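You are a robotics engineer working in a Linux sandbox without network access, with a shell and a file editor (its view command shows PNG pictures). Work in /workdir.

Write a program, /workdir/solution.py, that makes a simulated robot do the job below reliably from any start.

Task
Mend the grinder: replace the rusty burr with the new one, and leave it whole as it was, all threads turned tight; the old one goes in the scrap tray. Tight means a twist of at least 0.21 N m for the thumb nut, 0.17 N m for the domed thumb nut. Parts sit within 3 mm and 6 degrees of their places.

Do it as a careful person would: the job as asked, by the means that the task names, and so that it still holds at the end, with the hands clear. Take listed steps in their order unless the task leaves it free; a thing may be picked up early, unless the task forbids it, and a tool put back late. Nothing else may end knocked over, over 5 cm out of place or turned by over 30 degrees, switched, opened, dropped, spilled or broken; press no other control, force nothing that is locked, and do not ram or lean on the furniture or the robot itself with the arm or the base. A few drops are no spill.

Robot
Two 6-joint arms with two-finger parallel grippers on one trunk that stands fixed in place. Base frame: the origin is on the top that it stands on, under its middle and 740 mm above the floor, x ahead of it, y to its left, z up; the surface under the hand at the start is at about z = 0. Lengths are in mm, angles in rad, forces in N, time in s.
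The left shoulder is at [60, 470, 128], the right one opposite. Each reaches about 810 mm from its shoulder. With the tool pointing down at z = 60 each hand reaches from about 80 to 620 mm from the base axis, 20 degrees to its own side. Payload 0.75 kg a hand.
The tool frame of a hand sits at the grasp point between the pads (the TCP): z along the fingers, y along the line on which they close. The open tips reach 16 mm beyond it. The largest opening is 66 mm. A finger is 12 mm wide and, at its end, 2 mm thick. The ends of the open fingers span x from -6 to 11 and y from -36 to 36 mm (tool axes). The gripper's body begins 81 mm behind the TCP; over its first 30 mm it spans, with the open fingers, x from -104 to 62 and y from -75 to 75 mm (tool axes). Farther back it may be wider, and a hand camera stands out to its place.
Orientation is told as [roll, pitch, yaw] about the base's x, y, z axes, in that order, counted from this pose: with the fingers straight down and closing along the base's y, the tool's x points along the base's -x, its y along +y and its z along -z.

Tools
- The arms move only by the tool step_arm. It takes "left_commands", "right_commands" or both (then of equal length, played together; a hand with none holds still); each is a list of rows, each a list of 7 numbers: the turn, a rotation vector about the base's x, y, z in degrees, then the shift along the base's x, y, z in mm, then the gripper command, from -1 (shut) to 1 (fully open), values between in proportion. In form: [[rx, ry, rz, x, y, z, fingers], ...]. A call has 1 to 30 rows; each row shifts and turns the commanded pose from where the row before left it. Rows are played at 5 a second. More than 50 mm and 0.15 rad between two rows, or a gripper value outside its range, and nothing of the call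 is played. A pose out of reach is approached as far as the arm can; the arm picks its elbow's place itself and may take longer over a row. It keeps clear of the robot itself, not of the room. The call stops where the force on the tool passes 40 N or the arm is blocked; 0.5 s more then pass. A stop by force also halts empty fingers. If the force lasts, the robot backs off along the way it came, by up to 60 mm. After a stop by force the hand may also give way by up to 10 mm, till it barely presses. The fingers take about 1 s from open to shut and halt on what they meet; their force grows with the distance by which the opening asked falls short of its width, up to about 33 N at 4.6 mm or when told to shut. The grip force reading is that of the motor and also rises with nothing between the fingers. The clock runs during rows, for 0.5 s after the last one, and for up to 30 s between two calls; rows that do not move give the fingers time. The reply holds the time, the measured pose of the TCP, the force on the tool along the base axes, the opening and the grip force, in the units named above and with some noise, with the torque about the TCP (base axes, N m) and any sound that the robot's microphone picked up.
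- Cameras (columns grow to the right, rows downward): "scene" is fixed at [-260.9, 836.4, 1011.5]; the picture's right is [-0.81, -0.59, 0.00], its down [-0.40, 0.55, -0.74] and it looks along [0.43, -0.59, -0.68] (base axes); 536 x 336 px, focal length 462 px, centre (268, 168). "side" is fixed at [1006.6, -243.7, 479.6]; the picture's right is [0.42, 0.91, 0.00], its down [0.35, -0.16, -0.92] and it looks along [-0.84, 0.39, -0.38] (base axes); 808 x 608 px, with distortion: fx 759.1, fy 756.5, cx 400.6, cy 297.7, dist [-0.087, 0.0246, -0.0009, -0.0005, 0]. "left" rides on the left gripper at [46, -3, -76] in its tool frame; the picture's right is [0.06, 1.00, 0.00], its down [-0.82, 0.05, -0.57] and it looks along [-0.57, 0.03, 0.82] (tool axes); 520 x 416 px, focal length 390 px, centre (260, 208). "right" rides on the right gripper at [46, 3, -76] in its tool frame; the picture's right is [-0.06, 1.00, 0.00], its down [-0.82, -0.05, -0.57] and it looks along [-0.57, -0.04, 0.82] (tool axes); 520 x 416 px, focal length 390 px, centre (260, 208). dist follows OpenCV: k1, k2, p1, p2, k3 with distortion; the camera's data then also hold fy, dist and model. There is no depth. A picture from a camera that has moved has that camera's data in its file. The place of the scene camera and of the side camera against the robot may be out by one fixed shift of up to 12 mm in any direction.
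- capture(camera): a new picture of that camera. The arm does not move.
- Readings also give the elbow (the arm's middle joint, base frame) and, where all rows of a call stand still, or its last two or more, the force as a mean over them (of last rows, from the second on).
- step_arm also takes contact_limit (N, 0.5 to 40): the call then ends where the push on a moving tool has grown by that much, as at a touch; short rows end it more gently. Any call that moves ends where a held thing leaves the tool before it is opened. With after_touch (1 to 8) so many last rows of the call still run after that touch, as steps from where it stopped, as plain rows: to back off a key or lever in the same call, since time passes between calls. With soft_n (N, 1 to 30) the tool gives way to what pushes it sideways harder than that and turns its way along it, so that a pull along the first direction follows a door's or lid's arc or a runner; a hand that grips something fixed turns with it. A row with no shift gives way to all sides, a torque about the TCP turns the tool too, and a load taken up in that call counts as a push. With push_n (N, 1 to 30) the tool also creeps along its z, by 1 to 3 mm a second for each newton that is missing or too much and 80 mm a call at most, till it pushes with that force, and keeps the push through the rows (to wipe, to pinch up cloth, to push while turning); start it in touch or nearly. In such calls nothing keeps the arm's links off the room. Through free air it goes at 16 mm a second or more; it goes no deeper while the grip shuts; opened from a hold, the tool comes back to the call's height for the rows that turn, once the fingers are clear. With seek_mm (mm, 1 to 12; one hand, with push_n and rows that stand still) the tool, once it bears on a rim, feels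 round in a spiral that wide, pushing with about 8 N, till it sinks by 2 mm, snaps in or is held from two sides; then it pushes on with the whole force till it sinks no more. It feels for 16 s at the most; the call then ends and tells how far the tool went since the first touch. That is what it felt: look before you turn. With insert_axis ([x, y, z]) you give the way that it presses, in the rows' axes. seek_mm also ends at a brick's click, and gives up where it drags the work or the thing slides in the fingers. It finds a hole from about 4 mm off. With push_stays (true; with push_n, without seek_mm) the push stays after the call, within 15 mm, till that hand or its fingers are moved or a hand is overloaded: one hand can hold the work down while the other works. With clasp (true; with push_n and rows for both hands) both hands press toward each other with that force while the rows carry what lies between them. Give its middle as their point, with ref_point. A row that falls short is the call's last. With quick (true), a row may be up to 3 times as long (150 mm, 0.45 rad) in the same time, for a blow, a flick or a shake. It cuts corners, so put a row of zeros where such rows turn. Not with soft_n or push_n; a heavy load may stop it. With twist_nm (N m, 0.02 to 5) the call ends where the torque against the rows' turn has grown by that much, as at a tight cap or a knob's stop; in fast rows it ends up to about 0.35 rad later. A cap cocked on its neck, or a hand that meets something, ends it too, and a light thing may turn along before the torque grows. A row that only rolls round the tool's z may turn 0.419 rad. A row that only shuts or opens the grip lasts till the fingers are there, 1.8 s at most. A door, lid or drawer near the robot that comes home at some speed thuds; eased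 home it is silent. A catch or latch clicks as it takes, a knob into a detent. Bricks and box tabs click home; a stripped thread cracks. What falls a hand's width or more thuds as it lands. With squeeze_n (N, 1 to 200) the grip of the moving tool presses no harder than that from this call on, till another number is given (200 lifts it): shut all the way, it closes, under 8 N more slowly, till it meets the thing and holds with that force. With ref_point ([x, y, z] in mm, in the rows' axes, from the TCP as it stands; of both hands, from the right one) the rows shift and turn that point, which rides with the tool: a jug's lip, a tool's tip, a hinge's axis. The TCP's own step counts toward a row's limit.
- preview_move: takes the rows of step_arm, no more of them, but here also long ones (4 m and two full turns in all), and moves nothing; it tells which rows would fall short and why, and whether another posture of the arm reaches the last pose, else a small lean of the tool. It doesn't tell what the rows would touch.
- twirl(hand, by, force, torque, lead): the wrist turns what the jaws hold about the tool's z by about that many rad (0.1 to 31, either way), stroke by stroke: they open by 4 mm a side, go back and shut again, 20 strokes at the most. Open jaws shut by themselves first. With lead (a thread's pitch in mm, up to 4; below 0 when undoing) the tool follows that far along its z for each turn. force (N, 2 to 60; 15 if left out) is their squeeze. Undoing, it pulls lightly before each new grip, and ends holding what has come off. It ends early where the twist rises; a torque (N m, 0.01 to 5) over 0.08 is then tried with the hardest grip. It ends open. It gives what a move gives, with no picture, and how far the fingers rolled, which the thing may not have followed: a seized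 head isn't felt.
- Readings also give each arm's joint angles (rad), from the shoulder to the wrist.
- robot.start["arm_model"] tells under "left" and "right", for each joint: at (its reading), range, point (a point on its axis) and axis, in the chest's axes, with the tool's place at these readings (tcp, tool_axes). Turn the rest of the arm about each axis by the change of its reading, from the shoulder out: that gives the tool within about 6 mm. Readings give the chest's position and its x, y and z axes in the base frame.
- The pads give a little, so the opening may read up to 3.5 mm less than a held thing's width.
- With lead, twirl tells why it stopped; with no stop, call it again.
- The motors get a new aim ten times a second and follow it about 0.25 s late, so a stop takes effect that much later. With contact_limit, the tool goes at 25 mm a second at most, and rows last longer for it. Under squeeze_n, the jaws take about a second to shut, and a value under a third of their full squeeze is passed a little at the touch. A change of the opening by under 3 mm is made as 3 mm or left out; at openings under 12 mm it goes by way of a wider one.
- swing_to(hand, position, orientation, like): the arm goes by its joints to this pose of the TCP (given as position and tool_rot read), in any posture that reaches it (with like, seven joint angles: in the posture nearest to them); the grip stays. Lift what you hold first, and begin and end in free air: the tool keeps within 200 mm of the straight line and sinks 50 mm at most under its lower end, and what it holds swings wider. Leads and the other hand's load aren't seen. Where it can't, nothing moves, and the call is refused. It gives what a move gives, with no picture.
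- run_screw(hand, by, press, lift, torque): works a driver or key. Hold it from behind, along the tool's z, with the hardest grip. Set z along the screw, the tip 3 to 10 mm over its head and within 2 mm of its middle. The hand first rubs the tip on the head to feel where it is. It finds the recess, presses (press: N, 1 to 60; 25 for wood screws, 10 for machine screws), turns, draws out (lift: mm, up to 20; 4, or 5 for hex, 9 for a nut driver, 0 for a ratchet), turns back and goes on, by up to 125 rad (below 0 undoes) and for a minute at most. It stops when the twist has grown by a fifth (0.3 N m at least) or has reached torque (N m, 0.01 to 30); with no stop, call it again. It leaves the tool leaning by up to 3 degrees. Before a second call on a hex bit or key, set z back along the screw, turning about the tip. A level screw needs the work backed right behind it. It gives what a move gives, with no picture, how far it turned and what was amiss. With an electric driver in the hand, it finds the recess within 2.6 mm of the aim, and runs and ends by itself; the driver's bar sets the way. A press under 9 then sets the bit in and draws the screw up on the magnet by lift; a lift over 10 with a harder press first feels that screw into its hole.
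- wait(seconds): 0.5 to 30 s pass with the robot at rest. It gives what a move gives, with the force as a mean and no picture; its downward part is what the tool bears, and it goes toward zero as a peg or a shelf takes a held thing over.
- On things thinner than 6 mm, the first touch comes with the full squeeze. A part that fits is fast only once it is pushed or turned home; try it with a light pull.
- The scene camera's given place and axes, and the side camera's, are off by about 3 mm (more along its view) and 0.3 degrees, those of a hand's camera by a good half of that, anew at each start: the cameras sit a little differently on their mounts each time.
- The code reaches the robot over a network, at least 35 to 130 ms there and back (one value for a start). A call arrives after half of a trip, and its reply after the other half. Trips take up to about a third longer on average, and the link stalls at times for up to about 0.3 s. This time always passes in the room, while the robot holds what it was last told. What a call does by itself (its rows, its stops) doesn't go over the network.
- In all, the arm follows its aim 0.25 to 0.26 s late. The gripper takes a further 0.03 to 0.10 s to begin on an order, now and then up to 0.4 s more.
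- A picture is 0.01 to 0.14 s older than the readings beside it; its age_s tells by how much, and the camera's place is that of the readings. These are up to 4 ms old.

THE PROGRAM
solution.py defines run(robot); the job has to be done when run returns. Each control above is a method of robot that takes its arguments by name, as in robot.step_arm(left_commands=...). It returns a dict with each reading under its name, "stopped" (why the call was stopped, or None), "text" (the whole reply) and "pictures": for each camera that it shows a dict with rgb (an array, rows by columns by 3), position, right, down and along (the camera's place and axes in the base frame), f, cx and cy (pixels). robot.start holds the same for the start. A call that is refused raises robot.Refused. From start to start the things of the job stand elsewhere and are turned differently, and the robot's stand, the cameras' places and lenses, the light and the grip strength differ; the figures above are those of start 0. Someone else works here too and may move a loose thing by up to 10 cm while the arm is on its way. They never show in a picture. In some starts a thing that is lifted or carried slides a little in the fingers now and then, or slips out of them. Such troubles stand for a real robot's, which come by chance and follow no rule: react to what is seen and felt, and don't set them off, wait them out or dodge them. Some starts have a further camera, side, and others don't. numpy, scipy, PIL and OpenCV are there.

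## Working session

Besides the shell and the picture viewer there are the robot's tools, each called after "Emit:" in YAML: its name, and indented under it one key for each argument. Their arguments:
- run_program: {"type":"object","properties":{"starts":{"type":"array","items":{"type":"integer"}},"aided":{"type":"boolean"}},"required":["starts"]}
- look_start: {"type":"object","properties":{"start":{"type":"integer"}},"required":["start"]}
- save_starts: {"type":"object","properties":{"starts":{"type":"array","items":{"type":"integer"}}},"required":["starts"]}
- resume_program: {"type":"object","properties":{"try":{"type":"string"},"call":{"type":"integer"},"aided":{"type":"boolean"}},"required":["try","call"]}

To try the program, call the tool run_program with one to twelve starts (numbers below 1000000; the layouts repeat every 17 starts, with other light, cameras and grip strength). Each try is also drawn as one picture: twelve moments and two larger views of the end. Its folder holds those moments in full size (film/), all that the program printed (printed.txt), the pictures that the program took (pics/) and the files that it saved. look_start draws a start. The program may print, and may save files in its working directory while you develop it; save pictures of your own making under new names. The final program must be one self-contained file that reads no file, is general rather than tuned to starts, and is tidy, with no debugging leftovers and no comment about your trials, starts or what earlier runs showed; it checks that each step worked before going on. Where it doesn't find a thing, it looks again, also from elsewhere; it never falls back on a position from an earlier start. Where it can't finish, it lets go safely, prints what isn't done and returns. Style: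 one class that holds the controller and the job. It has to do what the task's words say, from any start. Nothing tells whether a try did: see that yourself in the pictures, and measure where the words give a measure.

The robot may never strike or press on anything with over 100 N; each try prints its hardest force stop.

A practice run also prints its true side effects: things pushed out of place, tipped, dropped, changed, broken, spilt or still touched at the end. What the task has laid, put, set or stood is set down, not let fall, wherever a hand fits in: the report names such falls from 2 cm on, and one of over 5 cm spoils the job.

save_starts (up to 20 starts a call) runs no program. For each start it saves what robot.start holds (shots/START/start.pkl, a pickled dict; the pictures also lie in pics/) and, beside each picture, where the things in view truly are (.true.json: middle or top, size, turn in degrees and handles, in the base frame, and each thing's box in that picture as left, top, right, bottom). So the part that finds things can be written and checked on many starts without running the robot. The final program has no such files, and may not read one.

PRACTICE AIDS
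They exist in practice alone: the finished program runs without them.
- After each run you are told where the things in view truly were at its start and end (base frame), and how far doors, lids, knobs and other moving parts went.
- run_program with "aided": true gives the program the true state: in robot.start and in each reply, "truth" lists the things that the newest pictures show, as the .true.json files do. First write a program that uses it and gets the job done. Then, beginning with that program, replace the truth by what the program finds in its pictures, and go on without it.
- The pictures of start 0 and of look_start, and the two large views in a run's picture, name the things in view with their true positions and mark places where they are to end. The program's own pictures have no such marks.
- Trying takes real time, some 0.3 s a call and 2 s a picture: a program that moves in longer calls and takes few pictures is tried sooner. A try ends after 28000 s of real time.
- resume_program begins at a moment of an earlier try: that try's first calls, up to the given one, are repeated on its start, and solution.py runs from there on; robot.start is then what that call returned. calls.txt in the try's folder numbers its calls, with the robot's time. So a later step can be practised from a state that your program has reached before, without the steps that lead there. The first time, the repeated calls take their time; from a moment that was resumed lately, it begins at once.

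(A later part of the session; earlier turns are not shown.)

```bash
cd /workdir && cat l.sh && grep -v forget runs/027_start61/log.txt | tail -150 | cut -c1-220
```

```text
#!/bin/bash
# l.sh run [from to] : log without plain moves
f=$(ls -d /workdir/runs/$1 | tail -1)/log.txt
awk -v a=${2:-0} -v b=${3:-99999} '$1+0>=a && $1+0<=b' $f | grep -vE "${X:-^ *[0-9.]+ +(\. |> travel|> go_home|> settle|> view_of|> forget|> bed_down)}" | cut -c1-${W:-200}
 472.4   . r8 [253.4 -165.4 227.2] y85 l2 F[-3.5 -3.8 -4.3] T-0.02 w0.0  miss[-0.8 -0.9 3.5][0.3 -0.1 -0.1]
 472.4 > search(second nut, [254.1 -164.2 178.0])
 472.4  > view_of([260.0 -180.0 12.0], 320, 0)
 472.4   > travel(right, [220.7 -237.0 233.6], 66.00)
 472.4    > go_home(left)
 475.9    . r14 [220.1 -238.1 238.8] y56 l1 F[2.0 1.7 1.3] T0.02 w66.0  miss[-0.6 -1.1 5.2][0.6 -0.2 0.1]
 475.9   > follow(_, body)
 475.9    match body n=1 reach 4 0.6s: 0.27[323.1 -27.4 92.0]
 475.9    match body n=11 reach 64 0.2s: 0.53[323.3 -20.8 92.0] 0.52[323.3 -20.8 92.0] 0.42[324.8 -18.6 92.0]
 475.9  match second nut n=252 reach 44 1.0s: 0.56[328.5 -129.5 25.5] 0.53[328.0 -128.8 25.5] 0.50[327.3 -129.3 25.5]
 475.9  match second nut n=60 reach 6 0.1s: 0.58[328.0 -128.8 25.5] 0.57[327.3 -129.3 25.5] 0.56[328.5 -129.5 25.5]
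 475.9  > examine(second nut, [328.0 -128.8 25.5], 0.66)
 475.9   > view_of([328.0 -128.8 25.5], 175.77, 0)
 475.9    > travel(right, [330.3 -145.9 113.0], 66.00)
 475.9     > go_home(left)
 475.9     #68 r arm[0.3 -1.3 -1.9][1.7 0.3 2.8] inn[0.7 -2.2 1.6 -1.0 0.2 -0.3] board:94/0.78 tray:83/0.57 body:189/0.66 ring:20/0.54 hopper:191/0.72 first_nut:34/0.56 domed_nut:22/0.41  ERR body[1.0 7.3 0.0] y0.3
 482.6     . r17 [328.5 -146.9 106.6] y98 l1 F[-1.6 -1.5 -1.6] T-0.01 w66.0  miss[-1.8 -1.0 -6.4][-0.7 0.3 0.1]
 482.6    > follow(_, body)
 482.6     match body n=1 reach 4 0.5s: 0.30[322.6 -30.2 92.0]
 482.6     match body n=11 reach 64 0.2s: 0.47[322.2 -34.8 92.0] 0.28[320.0 -36.1 92.0] 0.24[325.2 -35.7 92.0]
 482.6   match second nut n=146 reach 44 0.7s: 0.54[330.0 -134.7 25.5] 0.38[325.1 -136.6 25.5] 0.31[331.6 -134.6 27.5]
 482.6   match second nut n=60 reach 6 0.2s: 0.54[330.1 -135.6 25.5] 0.40[326.0 -138.3 25.5] 0.31[328.4 -137.3 22.0]
 482.6   match second nut n=2 reach 4 0.0s: 0.13[324.6 -96.2 122.4] 0.11[324.8 -98.8 128.4]
 482.6   > view_of([330.2 -136.0 26.7], 175.77, 1.10)
 482.6    > travel(right, [337.2 -151.8 114.2], 66.00)
 482.6     > go_home(left)
 482.6     #69 r arm[1.3 -0.8 1.4][0.8 0.0 1.5] inn[0.5 1.0 3.5 -0.9 -0.3 -1.1] board:41/0.64 body:238/0.64 ring:38/0.52 hopper:101/0.67 crank:62/0.85 second_nut:78/0.25  ERR body[1.4 1.1 0.0] y0.2; crank[1.1 3.2 -0.4] y
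 488.2     . r12 [337.1 -151.1 115.1] y114 l0 F[2.9 4.1 0.3] T-0.04 w66.0  miss[-0.1 0.7 1.0][0.0 0.0 -0.1]
 488.2   match second nut n=146 reach 44 0.8s: 0.52[329.9 -135.5 25.5] 0.43[325.4 -138.1 25.5] 0.34[328.1 -138.1 23.6]
 488.2   match second nut n=60 reach 6 0.2s: 0.53[329.9 -135.5 25.5] 0.41[325.4 -138.1 25.5] 0.33[326.6 -136.7 22.0]
 488.2   match second nut n=2 reach 4 0.0s: 0.10[327.0 -99.5 122.4] 0.08[325.9 -99.8 128.4]
 488.2   > view_of([330.2 -136.4 27.5], 175.77, -1.10)
 488.2    > travel(right, [332.3 -153.6 115.0], 66.00)
 488.2     > go_home(left)
 488.2     #70 r arm[1.3 -1.1 1.7][0.8 -0.1 1.3] board:47/0.90 body:198/0.60 ring:36/0.45 hopper:97/0.52 crank:90/0.79 second_nut:85/0.15  ERR body[1.2 0.9 0.0] y0.1; crank[1.1 3.3 -0.4] y-0.4 t0/0
 494.6     . r12 [332.7 -153.4 115.3] y97 l0 F[2.0 4.3 0.0] T0.01 w66.0  miss[0.5 0.2 0.3][-0.1 0.1 0.1]
 494.6   match second nut n=146 reach 44 0.8s: 0.54[330.1 -135.5 25.5] 0.38[325.0 -137.6 25.5] 0.31[331.8 -135.4 27.5]
 494.6   match second nut n=60 reach 6 0.2s: 0.55[330.1 -135.5 25.5] 0.41[325.0 -137.6 25.5] 0.32[331.8 -135.4 27.5]
 494.6   match second nut n=2 reach 4 0.0s: 0.16[324.6 -96.0 122.4] 0.12[324.6 -96.1 128.4]
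 494.6   > view_of([330.4 -136.2 27.3], 175.77, 0)
 494.6    > travel(right, [332.5 -153.4 114.8], 66.00)
 494.6     > go_home(left)
 494.6     #71 r arm[0.9 -0.8 1.6][0.7 -0.1 1.3] board:57/0.57 body:245/0.68 ring:39/0.53 hopper:96/0.72 crank:64/0.85 second_nut:102/0.91  ERR body[1.2 1.0 0.0] y0.1; crank[1.3 3.2 -0.4] y-0.3 t0/0; second nut[2.4 -0.2 
 502.1     . r10 [332.8 -153.1 115.7] y97 l0 F[0.5 -0.2 0.0] T-0.02 w66.0  miss[0.3 0.2 0.9][0.0 -0.4 0.1]
 502.1   > bed_down(second nut)
 502.1  < examine = True
 502.1 < search = True
 502.1 > bring(second nut, _)
 502.1  target tilt 0/0 rough 0
 502.1  plan second nut 0.3s: right yaw 25 lean 51
 502.1  > take(right, second nut, [-8.5 2.4 22.6])
 502.1   > approach(right, second nut, _, 20)
 502.1    > travel(right, [317.8 -144.1 79.8], 37.42)
 502.1     > go_home(left)
 502.1     #72 r arm[0.7 -0.8 1.7][0.6 -0.1 1.4] board:58/0.55 body:247/0.69 ring:40/0.55 hopper:96/0.72 second_nut:102/0.89 crank:63/0.86  ERR body[1.2 1.1 0.0] y0.1; crank[1.4 3.2 -0.4] y-0.3 t0/0; second nut[2.4 -0.1 
 510.7     . r33 [322.3 -140.3 102.1] y25 l54 F[1.2 -1.7 12.0] T0.24 w37.5  miss[4.5 3.8 22.3][3.0 -1.6 -0.7]
 510.7     !! SETBACK the hand has met something
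 510.7 > recover()
 510.7  > put_away(right)
 510.7  > lower_away(right)
 510.7  > back_off(right)
 511.7   . r2 [322.4 -140.3 102.5] y25 l54 F[2.5 2.1 -0.9] T0.13 w37.0 
 512.5   . r1 [322.4 -140.3 102.7] y25 l54 F[2.3 1.3 -2.0] T0.18 w37.0 
 515.2   . r10 [321.3 -140.6 117.6] y25 l54 F[0.1 -0.5 -2.0] T0.27 w37.0  miss[-0.9 -0.3 0.5][0.2 -0.1 0.1]
 518.2   . r12 [322.9 -139.3 204.9] y25 l54 F[0.3 0.9 -2.4] T-0.01 w37.0  miss[0.6 0.9 -0.1][0.0 -0.3 -0.2]
 518.2 > bring(second nut, _)
 518.2  target tilt 0/0 rough 0
 518.2  plan second nut 0.3s: right yaw 25 lean 51
 518.2  > take(right, second nut, [-8.5 2.4 22.6])
 518.2   > approach(right, second nut, _, 20)
 518.2    > travel(right, [317.8 -144.1 79.8], 37.42)
 518.2     > go_home(left)
 523.0     . r19 [321.0 -141.2 101.9] y25 l54 F[0.7 -2.5 16.0] T0.18 w38.0  miss[3.2 2.9 22.1][3.2 -1.3 -0.5]
 523.0    > follow(_, body)
 523.0     match body n=1 reach 4 0.2s: 0.34[327.8 -30.0 92.0]
 523.0     match body n=11 reach 64 0.2s: 0.37[330.9 -31.0 92.0] 0.35[329.5 -33.2 92.0] 0.34[327.8 -30.0 92.0]
 523.0    #73 r arm[1.1 -2.4 -0.3][-1.1 -0.6 0.7] board:57/0.93 body:102/0.36 rusty_burr:1/0.08 ring:36/0.45 hopper:15/0.38  ERR body[1.4 1.2 0.0] y0.2
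 527.2    fix_aim [0.2 -0.4 -0.1] T0.02  ["right joints allow a turn about the tool's z of: [0.349, -5.76]", 'stopped in row 10 (right hand): the force on the tool passed its limit at 41 N (the readings are from after th
 527.2    . r12 [328.7 -137.3 100.4] y25 l56 F[0.1 -4.6 10.8] T0.19 w37.5 
 527.2    !! SETBACK stopped in row 10 (right hand): the force on the tool passed its limit at 41 N (the readings are from after the stop); the commanded pose is now the measured one
 527.2 > recover()
 527.2  > put_away(right)
 527.2  > lower_away(right)
 527.2  > back_off(right)
 528.2   . r1 [328.7 -137.2 100.5] y25 l56 F[-0.2 -2.4 13.3] T0.02 w37.5 
 529.0   . r1 [328.8 -137.2 100.5] y25 l56 F[-0.6 -2.1 13.2] T0.01 w37.5 
 531.6   . r10 [326.0 -139.8 101.6] y25 l54 F[-0.9 0.4 2.9] T-0.10 w37.5  miss[-2.7 -2.5 -13.7][-2.0 1.1 0.3]
 534.6   . r12 [326.6 -140.0 183.8] y25 l53 F[0.7 3.0 0.1] T-0.22 w37.0  miss[-2.1 -2.7 -21.2][-3.1 1.4 0.7]
 534.6 > bring(second nut, _)
 534.6  target tilt 0/0 rough 0
 534.6  plan second nut 0.3s: right yaw 25 lean 51
 534.6  > take(right, second nut, [-8.5 2.4 22.6])
 534.6   > approach(right, second nut, _, 20)
 534.6    > travel(right, [318.2 -144.0 79.8], 37.42)
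 534.6     > go_home(left)
 539.2     . r18 [320.8 -142.3 101.3] y25 l54 F[-0.4 -4.8 11.6] T0.23 w37.7  miss[2.7 1.7 21.5][3.0 -1.4 -0.8]
 539.2    > follow(_, body)
 539.2     match body n=1 reach 4 0.2s: 0.33[323.4 -35.9 92.0]
 539.2     match body n=11 reach 64 0.2s: 0.35[326.5 -36.7 92.0] 0.33[322.3 -38.1 92.0] 0.33[323.4 -35.9 92.0]
 539.2    #74 r arm[1.3 -2.2 -0.4][-1.1 -0.5 0.8] board:58/0.92 body:99/0.35 ring:32/0.43 hopper:11/0.36  ERR body[1.5 1.1 0.0] y0.3
 543.4    fix_aim [0.0 -0.0 0.0] T0.20  ["right joints allow a turn about the tool's z of: [0.349, -5.76]", 'stopped in row 10 (right hand): the force on the tool passed its limit at 40 N (the readings are from after the
 543.4    . r12 [329.2 -136.8 100.2] y25 l56 F[-0.5 -5.4 13.2] T0.02 w37.3 
 543.4    !! SETBACK stopped in row 10 (right hand): the force on the tool passed its limit at 40 N (the readings are from after the stop); the commanded pose is now the measured one
 543.4 > recover()
 543.4  > put_away(right)
 543.4  > lower_away(right)
 543.4  > back_off(right)
 544.2   . r1 [329.2 -136.8 100.2] y25 l56 F[-2.2 -4.0 12.9] T0.03 w37.3 
 545.0   . r1 [329.3 -136.8 100.2] y25 l56 F[-1.2 -4.9 14.1] T0.12 w37.3 
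 547.6   . r10 [326.9 -138.6 101.4] y25 l54 F[1.6 1.2 2.2] T-0.14 w37.0  miss[-2.3 -1.8 -13.8][-2.0 0.8 0.9]
 550.7   . r12 [326.3 -139.2 183.4] y25 l53 F[0.9 1.6 -1.2] T-0.13 w37.0  miss[-2.9 -2.4 -21.6][-2.9 1.5 0.7]
 550.7 > bring(second nut, _)
 550.7  target tilt 0/0 rough 0
 550.7  plan second nut 0.3s: right yaw 25 lean 51
 550.7  > take(right, second nut, [-8.5 2.4 22.6])
 550.7   > approach(right, second nut, _, 20)
 550.7    > travel(right, [318.3 -144.0 79.8], 37.42)
 550.7     > go_home(left)
 555.2     . r18 [320.8 -140.2 101.2] y26 l54 F[2.5 1.1 10.8] T0.13 w37.5  miss[2.5 3.8 21.4][3.0 -1.6 -0.0]
 555.2    > follow(_, body)
 555.2     match body n=1 reach 4 0.2s: 0.36[320.8 -37.8 92.0]
 555.2     match body n=11 reach 64 0.2s: 0.36[326.7 -36.6 92.0] 0.36[320.8 -37.8 92.0] 0.34[324.5 -40.9 92.0]
 555.2    #75 r arm[1.7 -2.0 -0.4][-1.0 -0.6 0.8] board:56/0.92 body:101/0.34 rusty_burr:1/0.20 ring:39/0.47 hopper:18/0.54  ERR body[1.6 1.1 0.0] y0.3
 559.5    fix_aim [0.6 -1.1 0.1] T-0.03  ["right joints allow a turn about the tool's z of: [0.349, -5.76]", 'stopped in row 10 (right hand): the force on the tool passed its limit at 40 N (the readings are from after th
 559.5    . r12 [327.2 -137.8 100.5] y24 l56 F[0.8 -2.0 12.6] T0.03 w37.5 
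 559.5    !! SETBACK stopped in row 10 (right hand): the force on the tool passed its limit at 40 N (the readings are from after the stop); the commanded pose is now the measured one
 559.5 > recover()
 559.5  > put_away(right)
 559.5  > lower_away(right)
 559.5  > back_off(right)
 560.4   . r1 [328.3 -139.1 100.2] y23 l56 F[0.2 -4.2 12.8] T0.23 w37.7 
 561.2   . r1 [327.9 -138.8 100.3] y23 l56 F[1.1 -2.4 11.4] T0.20 w37.7 
 563.8   . r10 [324.5 -141.0 101.7] y23 l54 F[0.7 -0.7 3.3] T0.14 w37.3  miss[-2.6 -3.1 -13.8][-2.0 1.2 -0.1]
 566.8   . r12 [324.9 -142.5 182.9] y23 l53 F[0.1 -1.7 -2.2] T0.22 w37.0  miss[-2.3 -4.6 -22.1][-3.0 1.4 -0.0]
 566.8 > bring(second nut, _)
 566.8  target tilt 0/0 rough 0
 566.8  plan second nut 0.3s: right yaw 25 lean 51
 566.8  > take(right, second nut, [-8.5 2.4 22.6])
 566.8   > approach(right, second nut, _, 20)
 566.8    > travel(right, [318.4 -144.0 79.8], 37.42)
 566.8     > go_home(left)
 571.5     . r18 [320.6 -141.0 101.3] y25 l54 F[-0.3 -0.2 11.0] T-0.21 w37.5  miss[2.2 3.0 21.5][2.9 -1.3 -0.6]
 571.5    > follow(_, body)
 571.5     match body n=1 reach 4 0.2s: 0.35[323.6 -35.9 92.0]
 571.5     match body n=11 reach 64 0.2s: 0.36[326.8 -36.6 92.0] 0.35[323.6 -35.9 92.0] 0.33[322.6 -37.9 92.0]
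 571.5    #76 r arm[1.9 -1.7 -0.5][-1.0 -0.5 0.9] board:56/0.93 body:99/0.35 ring:34/0.35 hopper:15/0.51  ERR body[1.7 1.1 0.0] y0.4
 575.7    fix_aim [-0.0 -0.3 0.0] T0.16  ["right joints allow a turn about the tool's z of: [0.349, -5.76]", 'stopped in row 10 (right hand): the force on the tool passed its limit at 40 N (the readings are from after th
 575.7    . r12 [328.6 -136.4 100.2] y25 l56 F[-2.5 -3.2 11.1] T-0.10 w37.5 
 575.7    !! SETBACK stopped in row 10 (right hand): the force on the tool passed its limit at 40 N (the readings are from after the stop); the commanded pose is now the measured one
 575.7 END steps 3 clock 576 calls 268 pics 76 wall 1109 cpu 60
```

```bash
cd /workdir && cat p1_geom.py p2_shapes.py p3_models.py
```

```text
"""Mend the grinder: take it apart, swap the rusty burr for the new one, and put it together.

The arms' readings are only roughly true, so the hand cameras do the measuring: the edges of a
3-D model of every thing are fitted to each picture, and one Kalman filter keeps the poses of
the things, the errors of each arm and the mount of each camera. Lengths are in mm, angles in rad.
"""
from functools import partial
from itertools import product
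from types import SimpleNamespace as Record

import cv2
import numpy as np
from scipy.spatial import cKDTree
from scipy.spatial.transform import Rotation

# ---------------------------------------------------------------------------- poses

UP = np.array([0.0, 0.0, 1.0])
TOOL_DOWN = np.diag([-1.0, 1.0, -1.0])


def turn(vector):
    return Rotation.from_rotvec(vector).as_matrix()


def turn_of(matrix):
    return Rotation.from_matrix(matrix).as_rotvec()


def frame(axes=np.eye(3), place=(0, 0, 0)):
    pose = np.eye(4)
    pose[:3, :3], pose[:3, 3] = axes, place
    return pose


def upright(x, y, z, yaw=0.0):
    return frame(turn(yaw * UP), (x, y, z))


def inverse(pose):
    return frame(pose[:3, :3].T, -pose[:3, :3].T @ pose[:3, 3])


def carry(pose, points):
    return np.asarray(points, float) @ pose[:3, :3].T + pose[:3, 3]


def raised(poses, by):
    poses = np.array(poses)
    poses[..., 2, 3] += by
    return poses


def pitched(angle):
    return frame(turn((0, angle, 0)))


def swung(pose, vector, about):
    """The pose turned by a rotation vector about a point."""
    return frame(turn(vector), about - turn(vector) @ about) @ pose


def nudged(pose, step):
    """The pose moved by a six-vector: a shift, and a turn about its own origin."""
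    return frame(turn(step[3:]) @ pose[:3, :3], pose[:3, 3] + step[:3])


def gap(pose, goal):
    """The six-vector that nudges a pose into the goal."""
    return np.r_[goal[:3, 3] - pose[:3, 3], turn_of(goal[:3, :3] @ pose[:3, :3].T)]


def unit(vectors):
    vectors = np.asarray(vectors, float)
    return vectors / np.maximum(np.linalg.norm(vectors, axis=-1, keepdims=True), 1e-9)


def wrap(angle, period=2 * np.pi):
    return (angle + period / 2) % period - period / 2


def bearing(vector):
    return np.arctan2(vector[1], vector[0])


def heading(angle):
    return np.array([np.cos(angle), np.sin(angle), 0.0])


def yaw_of(pose):
    return np.arctan2(-pose[..., 0, 1], pose[..., 1, 1])


def tilt_of(pose):
    return np.arccos(np.clip(pose[2, 2], -1, 1))


def apart(a, b):
    """Level distance between places."""
    return np.linalg.norm(np.asarray(a)[..., :2] - np.asarray(b)[..., :2], axis=-1)


def spread(xy=0.0, z=0.0, tilt=0.0, yaw=0.0):
    """Covariance of a pose from its standard deviations in mm and degrees."""
    return np.diag(np.r_[xy, xy, z, np.radians([tilt, tilt, yaw])] ** 2)


# ---------------------------------------------------------------------------- shapes

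# How the inner side of an edge differs from its outer side, as (lightness, warmth of colour).
ANY, LIGHT, DARK, WARM, COLD = range(5)
CONTRAST = np.array([(0, 0), (1, 0), (-1, 0), (0, 1), (0, -1)], float)


def line(start, end, outward, contrast=ANY):
    return "line", contrast, np.array(start, float), np.array(end, float), np.array(outward, float)


def skylines(lines):
    """Level lines that show only where the face below them is turned away."""
    return [("skyline", *edge[1:]) for edge in lines]


def circle(radius, z, contrast=ANY, x=0, y=0):
    """A level circle; a negative radius is the rim of a hole."""
    return "circle", contrast, np.array([x, y, z], float), radius


def outline(profile, contrast=ANY, x=0, y=0):
    """The outline and sharp rims of a round body, from its (radius, z) profile, bottom first."""
    return "outline", contrast, np.array([x, y, 0.0]), np.array(profile, float)


def rectangle(half_x, half_y, z, contrast=ANY, side=1):
    corners = [(-half_x, -half_y, z), (half_x, -half_y, z), (half_x, half_y, z), (-half_x, half_y, z)]
    return [line(corners[i], corners[(i + 1) % 4], side * heading((i - 1) * np.pi / 2), contrast) for i in range(4)]


def block(half_x, half_y, low, high, x=0, y=0):
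    return "block", np.array([x, y, (low + high) / 2]), np.array([half_x, half_y, (high - low) / 2])


def drum(radius, low, high, x=0, y=0):
    return "drum", np.array([x, y, (low + high) / 2]), np.array([radius, radius, (high - low) / 2])


def trace(edge, eye, step):
    """Points along an edge as seen from the eye, with its direction and outward side at each."""
    kind, _, at, *rest = edge
    if kind == "skyline" and (eye - at) @ rest[1] > 0.05 * eye[2]:
        return np.zeros((3, 0, 3))
    if kind in ("line", "skyline"):
        count = int(np.linalg.norm(rest[0] - at) / step) + 1
        points = at + np.outer((np.arange(count) + 0.5) / count, rest[0] - at)
        return points, np.tile(unit(rest[0] - at), (count, 1)), np.tile(rest[1], (count, 1))
    if kind == "circle":
        angles = np.linspace(0, 2 * np.pi, max(10, int(2 * np.pi * abs(rest[0]) / step)), endpoint=False)
        radial = np.stack([np.cos(angles), np.sin(angles), 0 * angles], 1)
        return at + abs(rest[0]) * radial, radial[:, [1, 0, 2]] * (-1, 1, 0), np.sign(rest[0]) * radial
    profile, eye, pieces = rest[0], eye - at, []
    normals = unit(np.diff(profile, axis=0)[:, ::-1] * (1, -1))
    facing = (normals * ((0, eye[2]) - profile[:-1])).sum(1)
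    for i, (out, up) in enumerate(normals):
        if abs(facing[i]) < abs(out) * np.hypot(*eye[:2]):
            for angle in bearing(eye) + np.arccos(-facing[i] / out / np.hypot(*eye[:2])) * np.array([-1, 1]):
                axes = np.array([heading(angle), UP])
                pieces.append(trace(line(*(at + profile[i:i + 2] @ axes), (out, up) @ axes), eye, step))
        if i:
            points, along, radial = trace(circle(*profile[i], ANY, *at[:2]), eye, step)
            below, above = (normals[k, 0] * (radial @ eye) + facing[k] > 0 for k in (i - 1, i))
            keep = (below ^ above) | (below & (normals[i - 1] @ normals[i] < 0.5))
            middle = normals[i - 1] + normals[i]
            pieces.append((points[keep], along[keep], middle[0] * radial[keep] + middle[1] * UP))
    return [np.concatenate(column) for column in zip(np.zeros((3, 0, 3)), *pieces)]


def hidden(solids, points, eye):
    """Which points have one of the solids between them and the eye."""
    reach = np.linalg.norm(eye - points, axis=1)
    rays = unit(eye - points)
    rays[np.abs(rays) < 1e-9] = 1e-9
    blocked = np.zeros(len(points), bool)
    for kind, centre, half in solids:
        off = points - centre
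        a, b = (-half - off) / rays, (half - off) / rays
        enter, leave = np.minimum(a, b).max(1), np.maximum(a, b).min(1)
        if kind == "drum":
            level, middle = (rays[:, :2] ** 2).sum(1), -(off * rays)[:, :2].sum(1)
            chord = np.sqrt(np.maximum(middle ** 2 - level * ((off[:, :2] ** 2).sum(1) - half[0] ** 2), 0))
            enter, leave = np.maximum((middle - chord) / level, enter), np.minimum((middle + chord) / level, leave)
        blocked |= np.minimum(leave, reach) > np.maximum(enter, 0) + 0.3
    return blocked


def distance_to(solids, points):
    """Roughly how far each point lies outside the solids; below zero it is inside."""
    distance = np.full(len(points), np.inf)
    for kind, centre, half in solids:
        off = np.abs(points - centre)
        if kind == "drum":
            off[:, :2] = np.hypot(off[:, :1], off[:, 1:2])
        distance = np.minimum(distance, (off - half).max(1))
    return distance


def surface(solids, step=6.0):
    """Points spread over the solids' surfaces."""
    clouds = [np.zeros((0, 3))]
    for kind, centre, half in solids:
        grid = np.stack(np.meshgrid(*[np.linspace(-1, 1, int(2 * h / step) + 2) for h in half]), -1).reshape(-1, 3)
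        grid = grid[np.abs(grid).max(1) > 0.999]
        if kind == "drum":
            grid[:, :2] = unit(grid[:, :2]) * np.abs(grid[:, :2]).max(1, keepdims=True)
        clouds.append(centre + grid * half)
    return np.concatenate(clouds)


def make_shape(edges=(), solids=(), period=0.0, rests=(frame(),), proof=0.55, holds=(), **grip):
    """Edges to see a thing by, solids that it fills, the turn that leaves it the same, how it can lie,
    the share of its edges that has to show before it counts as found, and where to pinch it if not in the middle."""
    cloud = surface(solids)
    middle = (cloud.min(0) + cloud.max(0)) / 2 if solids else np.zeros(3)
    return Record(edges=edges, solids=solids, cloud=cloud, middle=middle, period=period, rests=rests, proof=proof,
                  size=np.linalg.norm(cloud - middle, axis=1).max(initial=0), holds=holds or [middle], **grip)


def finger_edges(opening):
    """The straight outlines of both fingers, in the tool's frame."""
    edges = []
    for side in (-1, 1):
        def spot(x, out, z):
            return x, side * (opening / 2 + out), z
        edges += [line(spot(-1.9, 0.2, 17.1), spot(-17.1, 4.45, -25), (-1, 0, 0)),
                  line(spot(7.0, 0.2, 17.1), spot(-1.9, 0.2, 17.1), (0, -side, 0)),
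                  line(spot(8.2, 1.6, 17.1), spot(13.5, 13.9, -10), (1, 0, 0))]
    return edges


def beside_fingers(points):
    """How far points, in the tool's frame, lie outside the space that the closing fingers sweep.

    The fingers are taken as stouter than they are, the more so the farther from their tips.
    """
    x, up = points[:, 0], FINGER_TIP - points[:, 2]
    return np.max([x - 8.2 - 0.25 * up, -1.9 - 0.4 * up - x, -up, up - 100], 0)


def distance_to_hand(points, least, most):
    """How far points, in the tool's frame, lie outside the hand at openings from least to most."""
    y, up = np.abs(points[:, 1]), FINGER_TIP - points[:, 2]
    fingers = np.max([y - most / 2 - 2 - 0.46 * up, least / 2 - y, beside_fingers(points)], 0)
    return np.minimum(fingers, distance_to(PALM, points))


def span(shape, grip):
    """How wide a thing is between the pads in this grip, and how far they open to get round it."""
    points = carry(inverse(grip), shape.cloud)
    width = 2 * np.abs(points[beside_fingers(points) < 1, 1]).max(initial=0)
    return width, min(width + GAPE, FULL_OPENING)


def resting(shape, attitude):
    """A thing in this attitude on level ground, with its middle over the origin."""
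    lying = frame(attitude[:3, :3])
    return frame(place=-carry(lying, shape.middle) * (1, 1, 0) - (carry(lying, shape.cloud)[:, 2].min() - 0.3) * UP) @ lying


FULL_OPENING = 66.0
GAPE = 10.5
FINGER_TIP = 17.0
PAD = 12.5
# The tool's pose, fingers down, with the middle of its pads at the origin.
PINCH = frame(TOOL_DOWN) @ frame(place=(-3, 0, -PAD))
PALM = [block(30, 80, -118, -76), block(36, 40, -235, -76), block(42, 28, -145, -90, x=-67), block(22, 28, -110, -61, x=44)]
PALM_POINTS = surface(PALM, 200)

# ---------------------------------------------------------------------------- the things of the job

BOARD_TOP = 12.0
BOARD_HALF = np.array([400.0, 155.0])
TRAY_FLOOR = 4.0
LID_TOP = 90.0
FLANGE_TOP = 24.0
HOPPER_TOP = 58.0
STUDS = (-64.0, 64.0)
KNOB = (0, -70, 25)
CRANK_PLAY = np.radians(9)
THREAD_PITCH = 1.0
THREAD_LENGTH = 6.0
MOST_TURNS = 12
MAST = surface([drum(50, 0, 70, x=60), drum(25, 70, 600, x=60)], 15)


def tipped(*degrees):
    return tuple(pitched(angle) for angle in np.radians(degrees))


# A part also has its width between the pads, and the height above its foot at which they take it.
SHAPES = {
    "board": make_shape(rectangle(390, 145.3, 0, WARM, side=-1), period=np.pi),
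    "peg": make_shape([outline([(0, 0), (5.7, 0), (5.7, 7), (4.9, 8), (0, 8)], WARM)], [drum(5.2, 0, 7)], proof=0.35),
    "tray": make_shape(
        rectangle(55, 45, 20, WARM),
        [block(3, 44, 0, 18, x=x) for x in (-51, 51)] + [block(54, 3, 0, 18, y=y) for y in (-41, 41)], np.pi),
    "body": make_shape(
        skylines(rectangle(83.85, 55.4, -0.9)) + rectangle(77.8, 50, -75, WARM) + rectangle(3.9, 3.9, 75)
        + [outline([(0, 0), (32.25, 0), (32.25, 3.1), (28, 3.1)], COLD), outline([(6.1, 0), (6.1, 62)]),
           outline([(3, 76), (3, 82), (1.9, 83.2), (0, 83.2)])]
        + [outline([(0, 0), (7.8, 0), (7.8, 20), (3, 20)], DARK, x) for x in STUDS]
        + [outline([(3, 20), (3, 30), (2, 31), (0, 31)], LIGHT, x) for x in STUDS],
        [block(82, 54, -8, -1.5), block(77, 49, -78, -1.5), block(89, 59, -78, -76),
         drum(5.8, 0, 63.5), block(3.5, 3.5, 63, 74.5), drum(2.7, 75, 82)]
        + [drum(radius, 0, top, x) for x in STUDS for radius, top in ((7.4, 19.5), (2.7, 29.7))], 2 * np.pi),
    "burr": make_shape(
        [outline([(0, 0), (17.3, 0), (17.3, 8), (10.6, 26), (0, 26)]), circle(-6.6, 26, LIGHT), circle(-6.6, 0, LIGHT)],
        [drum(16, 0.3, 8), drum(12.5, 8, 17), drum(9.7, 17, 25.6)], rests=tipped(0, 30, 110, 180),
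        width=32.5, pad=6.3),
    "ring": make_shape(
        [outline([(0, 0), (26.85, 0), (26.85, 19.4), (0, 19.4)]), circle(-13.5, 20), circle(-20, 0)],
        [drum(26.3, 0.3, 19)], rests=tipped(0, 90, 180), width=52.8, pad=12),
    "hopper": make_shape(
        [circle(29.05, 40), circle(-26.7, 40, LIGHT), circle(10.6, 40, LIGHT), circle(-6.6, 40, LIGHT), circle(-18, 0)]
        + [line((11.5 * end, y, 38.8), (25.5 * end, y, 38.8), (0, y / 2, 0), LIGHT) for end, y in product((-1, 1), (-2, 2))]
        + rectangle(77, 13.1, 4, WARM) + rectangle(77, 13.1, 0, WARM)[::2] + [circle(-3.6, 4, ANY, x) for x in STUDS],
        [drum(28, 0.3, 38.5), block(76, 12.7, 0.3, 3.6)], np.pi,
        rests=(frame(), frame(turn((np.pi / 2, 0, 0))), pitched(np.pi)), width=56.5, pad=32),
    "nut": make_shape(
        [outline([(0, 0), (7.9, 0), (7.9, 4.8), (14.05, 4.8), (14.05, 17), (0, 17)]), circle(-3.2, 17, LIGHT), circle(-3.2, 0, LIGHT)],
        [drum(7.6, 0.3, 5.1), drum(13.5, 5.1, 16.6)], rests=tipped(0, 90, 180), width=26.3, pad=11.5, grip_lever=0.0105),
    "crank": make_shape(
        [edge for z in (0, 12) for edge in rectangle(10.6, 10.6, z) + rectangle(4.6, 4.6, z, side=-1)]
        + [line((side * 6.4, -11, 5.8), (side * 6.4, -75, 5.8), (side, 0, 0)) for side in (-1, 1)]
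        + [outline([(5, 14), (9.9, 17), (10.9, 24), (10.6, 31), (7.1, 35), (0, 36)], WARM, y=-70.2)],
        [block(10.3, 10.3, 0.3, 11.6), block(6, 33, 0.5, 5.3, y=-43), drum(9.5, 17, 32, y=-70), drum(5, 5, 35.5, y=-70)],
        2 * np.pi, rests=(frame(), *tipped(90, -90), frame(turn((-2.85, 0, 0)))), holds=[(0, 0, 6), KNOB],
        width=20.7, pad=6.5),
    "cap": make_shape(
        [outline([(0, 0), (12.65, 0), (12.65, 13.8), (9.4, 18.3), (4, 20.6), (0, 21.1)]), circle(-3.2, 0, LIGHT)],
        [drum(12.1, 0.3, 13.5), drum(8.7, 13.5, 18), drum(3.4, 18, 20.4)], rests=tipped(0, 90, 125), proof=0.5,
        width=24, pad=8, grip_lever=0.014),
}


def make_part(shape, seat, pin_top, ledges=(), tight=None, ahead=0.0):
    """A part of the grinder. Its seat and the top of the pin that it goes over are counted from the middle
    of the lid, the ledges on which it can catch from its seat. A nut is tight at the given twist, and
    a part that its nut will drag round is put on so many degrees ahead."""
    return Record(shape=SHAPES[shape], seat=frame(place=seat), pin_top=pin_top, ledges=ledges, tight=tight,
                  ahead=np.radians(ahead), seated=min([3.2, *(0.65 * ledge for ledge in ledges)]))


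PARTS = {
    "rusty burr": make_part("burr", (0, 0, 0), 83),
    "new burr": make_part("burr", (0, 0, 0), 83, (75, 64)),
    "ring": make_part("ring", (0, 0, 0), 83, (3,)),
    "hopper": make_part("hopper", (0, 0, 20), 83, (23, 11)),
    "first nut": make_part("nut", (STUDS[0], 0, FLANGE_TOP), 31, tight=0.21),
    "second nut": make_part("nut", (STUDS[1], 0, FLANGE_TOP), 31, tight=0.21),
    "crank": make_part("crank", (0, 0, 64), 83, (11,), ahead=2.5),
    "domed nut": make_part("cap", (0, 0, 76), 83, tight=0.17),
}
ABOVE_THE_BURR = ("ring", "hopper", "first nut", "second nut", "crank", "domed nut")
```

```bash
cd /workdir && cat p5_arm.py
```

```text
# ---------------------------------------------------------------------------- the robot

HANDS = ("left", "right")
JOINTS = [0, 1, 3, 4, 5, 6]
JOINT_DOUBT = np.radians([1.2, 0.6, 0.6, 3.0, 2.2, 2.0])
# How far the tool hangs from its aim, as a shift and a turn, for an arm that points along x.
SAG = np.array([(-3.0, 0, -13), (0, 0.02, 0)])
# A swing of the joints' aims that dies away, in dead bands: it leaves no joint held off by its friction.
# A stretched arm needs the slow one.
TREMOR = (1.5, 1.5, -1.1, -1.1, 0.7, 0.7, 0)
SLOW_TREMOR = (0.8, 1.5, 1.5, 0.6, -0.3, -1.1, -1.1, -0.2, 0.7, 0.7, 0)
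TREMOR_SENSE = np.array([1, -1, 1, -1, -1, 0])
FULL_SQUEEZE = 200
LIGHT_SQUEEZE = 12
ARM_LENGTH = 606.0
HAND_LENGTH = 200.0
LONGEST_STRETCH = 584.0
WIDEST_TWIST = 2.75
ATTEMPTS = 6
RUNNING_TWIST = 0.15
SLIPPING_TWIST = 0.25
TWIST_MARGIN = 0.08
# Offsets (ahead of the hand, to its side, yaw) to try in turn where a part catches on a ledge.
FEELERS = np.array([(0.85 * i ** 0.5 * np.cos(2.4 * i), 0.6 * i ** 0.5 * np.sin(2.4 * i), 0.03 * np.sin(1.9 * i)) for i in range(20)])


class Setback(Exception):
    """A step went wrong in a way that is worth another try."""


class GrinderRepair:
    """Controller of both arms, the model of the scene, and the job itself."""

    def __init__(self, robot):
        self.robot = robot
        self.reply = robot.start
        self.arms = {hand: self.describe_arm(hand) for hand in HANDS}
        self.things = {}
        self.covariance = np.zeros((0, 0))
        self.keep_off = []
        self.handled = set()
        self.tightened = set()
        self.mistrusted = {}
        for hand in HANDS:
            picture = robot.start["pictures"][hand]
            axes = Rotation.from_matrix(np.array([picture[k] for k in ("right", "down", "along")]).T).as_matrix()
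            mount = inverse(self.reading(hand)) @ frame(axes, picture["position"])
            for name in (hand, hand + " joints", hand + " camera"):
                self.add(name, make_shape())
            self.add(hand + " fingers", make_shape(finger_edges(FULL_OPENING)))
            self.doubt_arm(hand)
            self.enter(hand + " camera", hand, mount, spread(2, 2, 0.2, 0.2))
            self.things[hand + " fingers"].on = hand
        for name in ("board", "peg", "tray", "body", *PARTS):
            self.add(name, PARTS[name].shape if name in PARTS else SHAPES[name])
        for name in ("rusty burr", *ABOVE_THE_BURR):
            self.enter(name, "body", PARTS[name].seat, spread(0.2, 0.1, 0, 0.2))
        self.forget("body")

    # ------------------------------------------------------------------------ kinematics

    def describe_arm(self, hand):
        model, chest = self.reply["arm_model"][hand], np.array(self.reply["chest position"])
        points = np.array(model["point"])[JOINTS] + chest
        axes = Rotation.from_matrix(np.array(model["tool_axes"]).T).as_matrix()
        return Record(angles=np.array(model["at"])[JOINTS], points=points, axes=unit(np.array(model["axis"])[JOINTS]),
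                      shoulder=points[1], tool=frame(axes, model["tcp"] + chest), aim=None, sag=SAG.copy(), landings=0,
                      opening=FULL_OPENING, wide=FULL_OPENING, last_look=self.reading(hand), taken=frame(), idle=False)

    def reading(self, hand):
        """The pose of the tool as the motors tell it."""
        axes = Rotation.from_euler("xyz", self.reply[hand + "_tool_rot"]).as_matrix() @ TOOL_DOWN
        return frame(axes, self.reply[hand + "_position"])

    def width(self, hand):
        return self.reply[hand + "_grip_width"]

    def forward(self, hand, angles):
        """Tool pose and Jacobian at these joint angles."""
        arm, pose, axes, points = self.arms[hand], frame(), [], []
        for point, axis, change in zip(arm.points, arm.axes, angles - arm.angles):
            axes.append(pose[:3, :3] @ axis)
            points.append(carry(pose, point))
            pose = pose @ swung(frame(), axis * change, point)
        pose = pose @ arm.tool
        return pose, np.vstack([np.cross(axes, pose[:3, 3] - points).T, np.transpose(axes)])

    def angles_after(self, hand, way):
        """The joint angles at the end of a way that begins near the present pose."""
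        angles = np.array(self.reply[hand + "_joint angles"])[JOINTS]
        weights = np.repeat([1, HAND_LENGTH], 3)
        for pose in [*way, *way[-1:] * 5]:
            now, jacobian = self.forward(hand, angles)
            scaled = jacobian * weights[:, None]
            angles = angles + np.linalg.solve(scaled.T @ scaled + 400 * np.eye(6), scaled.T @ (gap(now, pose) * weights))
        return angles

    def wrist(self, hand, poses):
        """From the shoulder to the wrist."""
        return poses[..., :3, 3] - HAND_LENGTH * poses[..., :3, 2] - self.arms[hand].shoulder

    def azimuth(self, hand, place):
        return bearing(np.asarray(place)[:2] - self.arms[hand].shoulder[:2])

    def nearer_hand(self, place):
        return min(HANDS, key=lambda hand: apart(place, self.arms[hand].shoulder))

    @staticmethod
    def other(hand):
        return HANDS[hand == "left"]

    def joint_motions(self, hand, poses):
        """How the tool moves with each joint at these poses: a six-vector for each."""
        pointing, wrist = poses[..., :3, 2], self.wrist(hand, poses)
        across = unit(np.cross(UP, wrist))
        fold = np.sqrt(np.maximum(ARM_LENGTH ** 2 - (wrist ** 2).sum(-1, keepdims=True), 0))
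        forearm, beyond = (wrist - fold * unit(np.cross(wrist, across))) / 2, HAND_LENGTH * pointing
        axes = unit(np.stack([UP + 0 * across, across, across, forearm, np.cross(forearm, pointing), pointing], -2))
        levers = np.stack([wrist + beyond, wrist + beyond, forearm + beyond, beyond, beyond, beyond], -2)
        return np.concatenate([np.cross(axes, levers), axes], -1)

    def arm_error(self, hand, poses):
        """How far the tool truly is from its reading at these poses: by the zeros of the joints, and by a remainder."""
        return self.things[hand + " joints"].pose @ self.joint_motions(hand, poses) + gap(frame(), self.things[hand].pose)

    def posture(self, hand, poses):
        """The arm's stretch, and the bend and twist of its wrist, at these true tool poses."""
        pointing, error = poses[..., :3, 2], self.arm_error(hand, poses)
        wrist = self.wrist(hand, poses) - error[..., :3] + HAND_LENGTH * np.cross(error[..., 3:], pointing)
        out, up = apart(wrist, (0, 0)), wrist[..., 2]
        stretch, azimuth = np.hypot(out, up), np.arctan2(wrist[..., 1], wrist[..., 0])
        forearm = np.arctan2(out, up) + np.arccos(np.minimum(stretch / ARM_LENGTH, 1))
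        outward = pointing[..., 0] * np.cos(azimuth) + pointing[..., 1] * np.sin(azimuth)
        bend = np.arccos(np.clip(np.sin(forearm) * outward + np.cos(forearm) * pointing[..., 2], -1, 1))
        return Record(out=out, stretch=stretch, bend=bend, azimuth=azimuth, twist=wrap(yaw_of(poses) - azimuth))

    def leeway(self, hand):
        """How much of its reserve of reach and room a hand may use; it is kept for a load that shifts in the fingers."""
        return 1.0 if self.held(hand) else 0.0

    def strain(self, hand, poses):
        """How awkward these true tool poses are for the arm; infinite where it can't take them."""
        arm = self.posture(hand, poses)
        lean = np.degrees(np.arccos(np.clip(-poses[..., 2, 2], -1, 1)))
        cost = (np.maximum(arm.stretch - 540, 0) / 30) ** 2 + (arm.twist / 1.5) ** 2 + lean / 6 + 60 * np.abs(poses[..., 2, 1])
        more = self.leeway(hand)
        able = ((arm.out > 110) & (arm.stretch > 215) & (arm.stretch <= LONGEST_STRETCH + 10 * more) & (arm.bend < 2.1)
                & (arm.bend > 0.35 - 0.1 * more) & (np.abs(arm.twist) <= WIDEST_TWIST + 0.1 * more) & (lean < 56 + 6 * more)
                & (np.abs(poses[..., 2, 1]) < 0.27 + 0.25 * more))
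        return np.where(able, cost, np.inf)

    def within_reach(self, hand, pose, about=None):
        """The pose, leant outward about a point (the pads, if none is given) as far as the arm's length asks."""
        about = carry(pose, (0, 0, PAD)) if about is None else about
        step = np.radians(0.5) * heading(self.azimuth(hand, about) - np.pi / 2)
        for _ in range(80):
            arm = self.posture(hand, pose)
            if arm.stretch <= LONGEST_STRETCH + 10 * self.leeway(hand) and arm.bend < 2.1:
                break
            pose = swung(pose, step, about)
        return pose

    def arm_axes(self, hand, place):
        """The axes that turn with the arm about its shoulder; its sag is counted in them."""
        return turn(self.azimuth(hand, place) * UP)

    def aim_for(self, hand, pose):
        """The aim at which the tool comes to rest at this true pose."""
        reading = nudged(pose, -self.arm_error(hand, nudged(pose, -self.arm_error(hand, pose))))
        aim = nudged(reading, -(self.arms[hand].sag @ self.arm_axes(hand, pose[:3, 3]).T).ravel())
        wrist = self.wrist(hand, aim)
        return frame(place=min(ARM_LENGTH - 4 - np.linalg.norm(wrist), 0) * unit(wrist)) @ aim

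    def tremor(self, hand, way):
        """The aims that shake the joints loose at the end of a way; the shoulder's friction grows with its load."""
        reach, angles = apart(way[-1][:3, 3], self.arms[hand].shoulder), self.angles_after(hand, way)
        dead_band = np.array([3, 5 + 0.031 * reach, 8, 3, 4.5, 4]) * 1e-3
        rest = self.forward(hand, angles)[0]
        sizes = SLOW_TREMOR if np.linalg.norm(self.wrist(hand, way[-1])) > 565 else TREMOR
        return [nudged(way[-1], gap(rest, self.forward(hand, angles + size * dead_band * TREMOR_SENSE)[0])) for size in sizes]

    # ------------------------------------------------------------------------ moving

    def fix_aim(self, hand):
        """Aim the arm at where it is; at the start and after a stop its aim is unknown."""
        arm, aim = self.arms[hand], self.aim_for(hand, self.where(hand))
        turned = Rotation.from_matrix(aim[:3, :3] @ TOOL_DOWN).as_euler("xyz")
        try:
            self.reply = self.robot.swing_to(hand=hand, position=aim[:3, 3].tolist(), orientation=turned.tolist(),
                                             like=list(self.reply[hand + "_joint angles"]))
            arm.aim = aim
        except self.robot.Refused:
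            arm.aim = self.reading(hand)

    def play(self, hand, poses=(), opening=None, rest=0, **options):
        """Lead the arm's aim through the poses, one a row; returns whether a rise in twist ended that."""
        arm = self.arms[hand]
        arm.opening, arm.idle = arm.opening if opening is None else opening, False
        grip = float(np.clip(2 * arm.opening / FULL_OPENING - 1, -1, 1))
        poses = [arm.aim, *poses]
        poses += poses[-1:] * rest
        for first in range(0, len(poses) - 1, 30):
            batch = poses[first:first + 31]
            steps = [gap(a, b) for a, b in zip(batch, batch[1:])]
            rows = [[*np.degrees(s[3:]).tolist(), *s[:3].tolist(), grip] for s in steps]
            self.reply = self.robot.step_arm(**{hand + "_commands": rows}, **options)
            stop = self.reply["stopped"] or next((key for key in self.reply if "out of reach" in key), None)
            if stop:
                self.fix_aim(hand)
                if "twist_nm" in options and "torque" in stop:
                    return True
                raise Setback(stop)
            arm.aim = batch[-1]
        return False

    def path(self, hand, start, goal, pace, turning=0.14):
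        """Poses along a straight line, turning the way that the wrist's range allows."""
        ends = self.posture(hand, np.array([start, goal]))
        swing = np.diff(ends.twist + ends.azimuth)[0]
        lean = turn_of(turn(-swing * UP) @ goal[:3, :3] @ start[:3, :3].T)
        shift = goal[:3, 3] - start[:3, 3]
        count = int(max(np.linalg.norm(shift) / pace, (abs(swing) + np.linalg.norm(lean)) / turning)) + 1
        return [frame(turn(s * swing * UP) @ turn(s * lean) @ start[:3, :3], start[:3, 3] + s * shift)
                for s in np.arange(1, count + 1) / count]

    def glide(self, hand, *goals, pace=8, opening=None):
        """Pass through these true tool poses and come to rest at the last; returns how far the tool stays above it."""
        way = [self.arms[hand].aim]
        for goal in goals:
            way += self.path(hand, way[-1], self.aim_for(hand, goal), pace)
        self.play(hand, way[1:] + self.tremor(hand, way), opening)
        return gap(goals[-1], self.where(hand))[2]

    def learn_sag(self, hand, goal, share):
        self.arms[hand].sag += share * gap(goal, self.where(hand)).reshape(2, 3) @ self.arm_axes(hand, goal[:3, 3])

    def move(self, hand, *goals, pace=8, opening=None):
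        """Glide through free air, and learn from where the tool ends how the arm sags there."""
        arm, far = self.arms[hand], max(np.linalg.norm(gap(self.where(hand), goal)[:3]) for goal in goals) > 50
        if self.glide(hand, *goals, pace=pace, opening=opening) > 8 and not far and self.reply[hand + "_force"][2] > 9:
            raise Setback("the hand has met something")
        arm.landings = 1 if far else min(arm.landings + 1, 3)
        self.learn_sag(hand, goals[-1], 1 / arm.landings)

    def land(self, hand, goal):
        """Glide a short way down; returns False if something holds the tool up."""
        lag = self.glide(hand, goal, pace=5)
        if lag < 4.5:
            self.learn_sag(hand, goal, 0.4)
        return lag < 3.5

    def is_at(self, hand, goal, level, height):
        miss = gap(self.where(hand), goal)
        return np.hypot(*miss[:2]) < level and abs(miss[2]) < height and np.hypot(*miss[3:5]) < 0.01 + 0.01 * level

    def settle(self, hand, goal):
        """Bring the tool exactly to a true pose close by; with each try a little less exactly will do."""
        height = 1.5 if self.posture(hand, goal).stretch < 580 else 2.5
        for slack in np.linspace(1, 2, 12):
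            if self.is_at(hand, goal, slack, height * slack):
                return
            self.move(hand, goal)
        raise Setback("the hand doesn't come to rest where it should")

    def ease(self, hand, opening=None):
        """Stay where the tool is and stop pressing; then open the fingers, if asked to."""
        self.play(hand, self.path(hand, self.arms[hand].aim, self.aim_for(hand, self.where(hand)), 20))
        if opening:
            self.play(hand, opening=opening, rest=1)

    def roll(self, hand, by, opening=None, step=0.4, **options):
        """Open or shut the fingers, then roll about the tool's axis; a positive angle undoes a nut."""
        aim, count = self.arms[hand].aim, int(abs(by) / step) + 1
        return self.play(hand, [aim @ upright(0, 0, 0, -by * i / count) for i in range(count + 1)], opening, **options)
```

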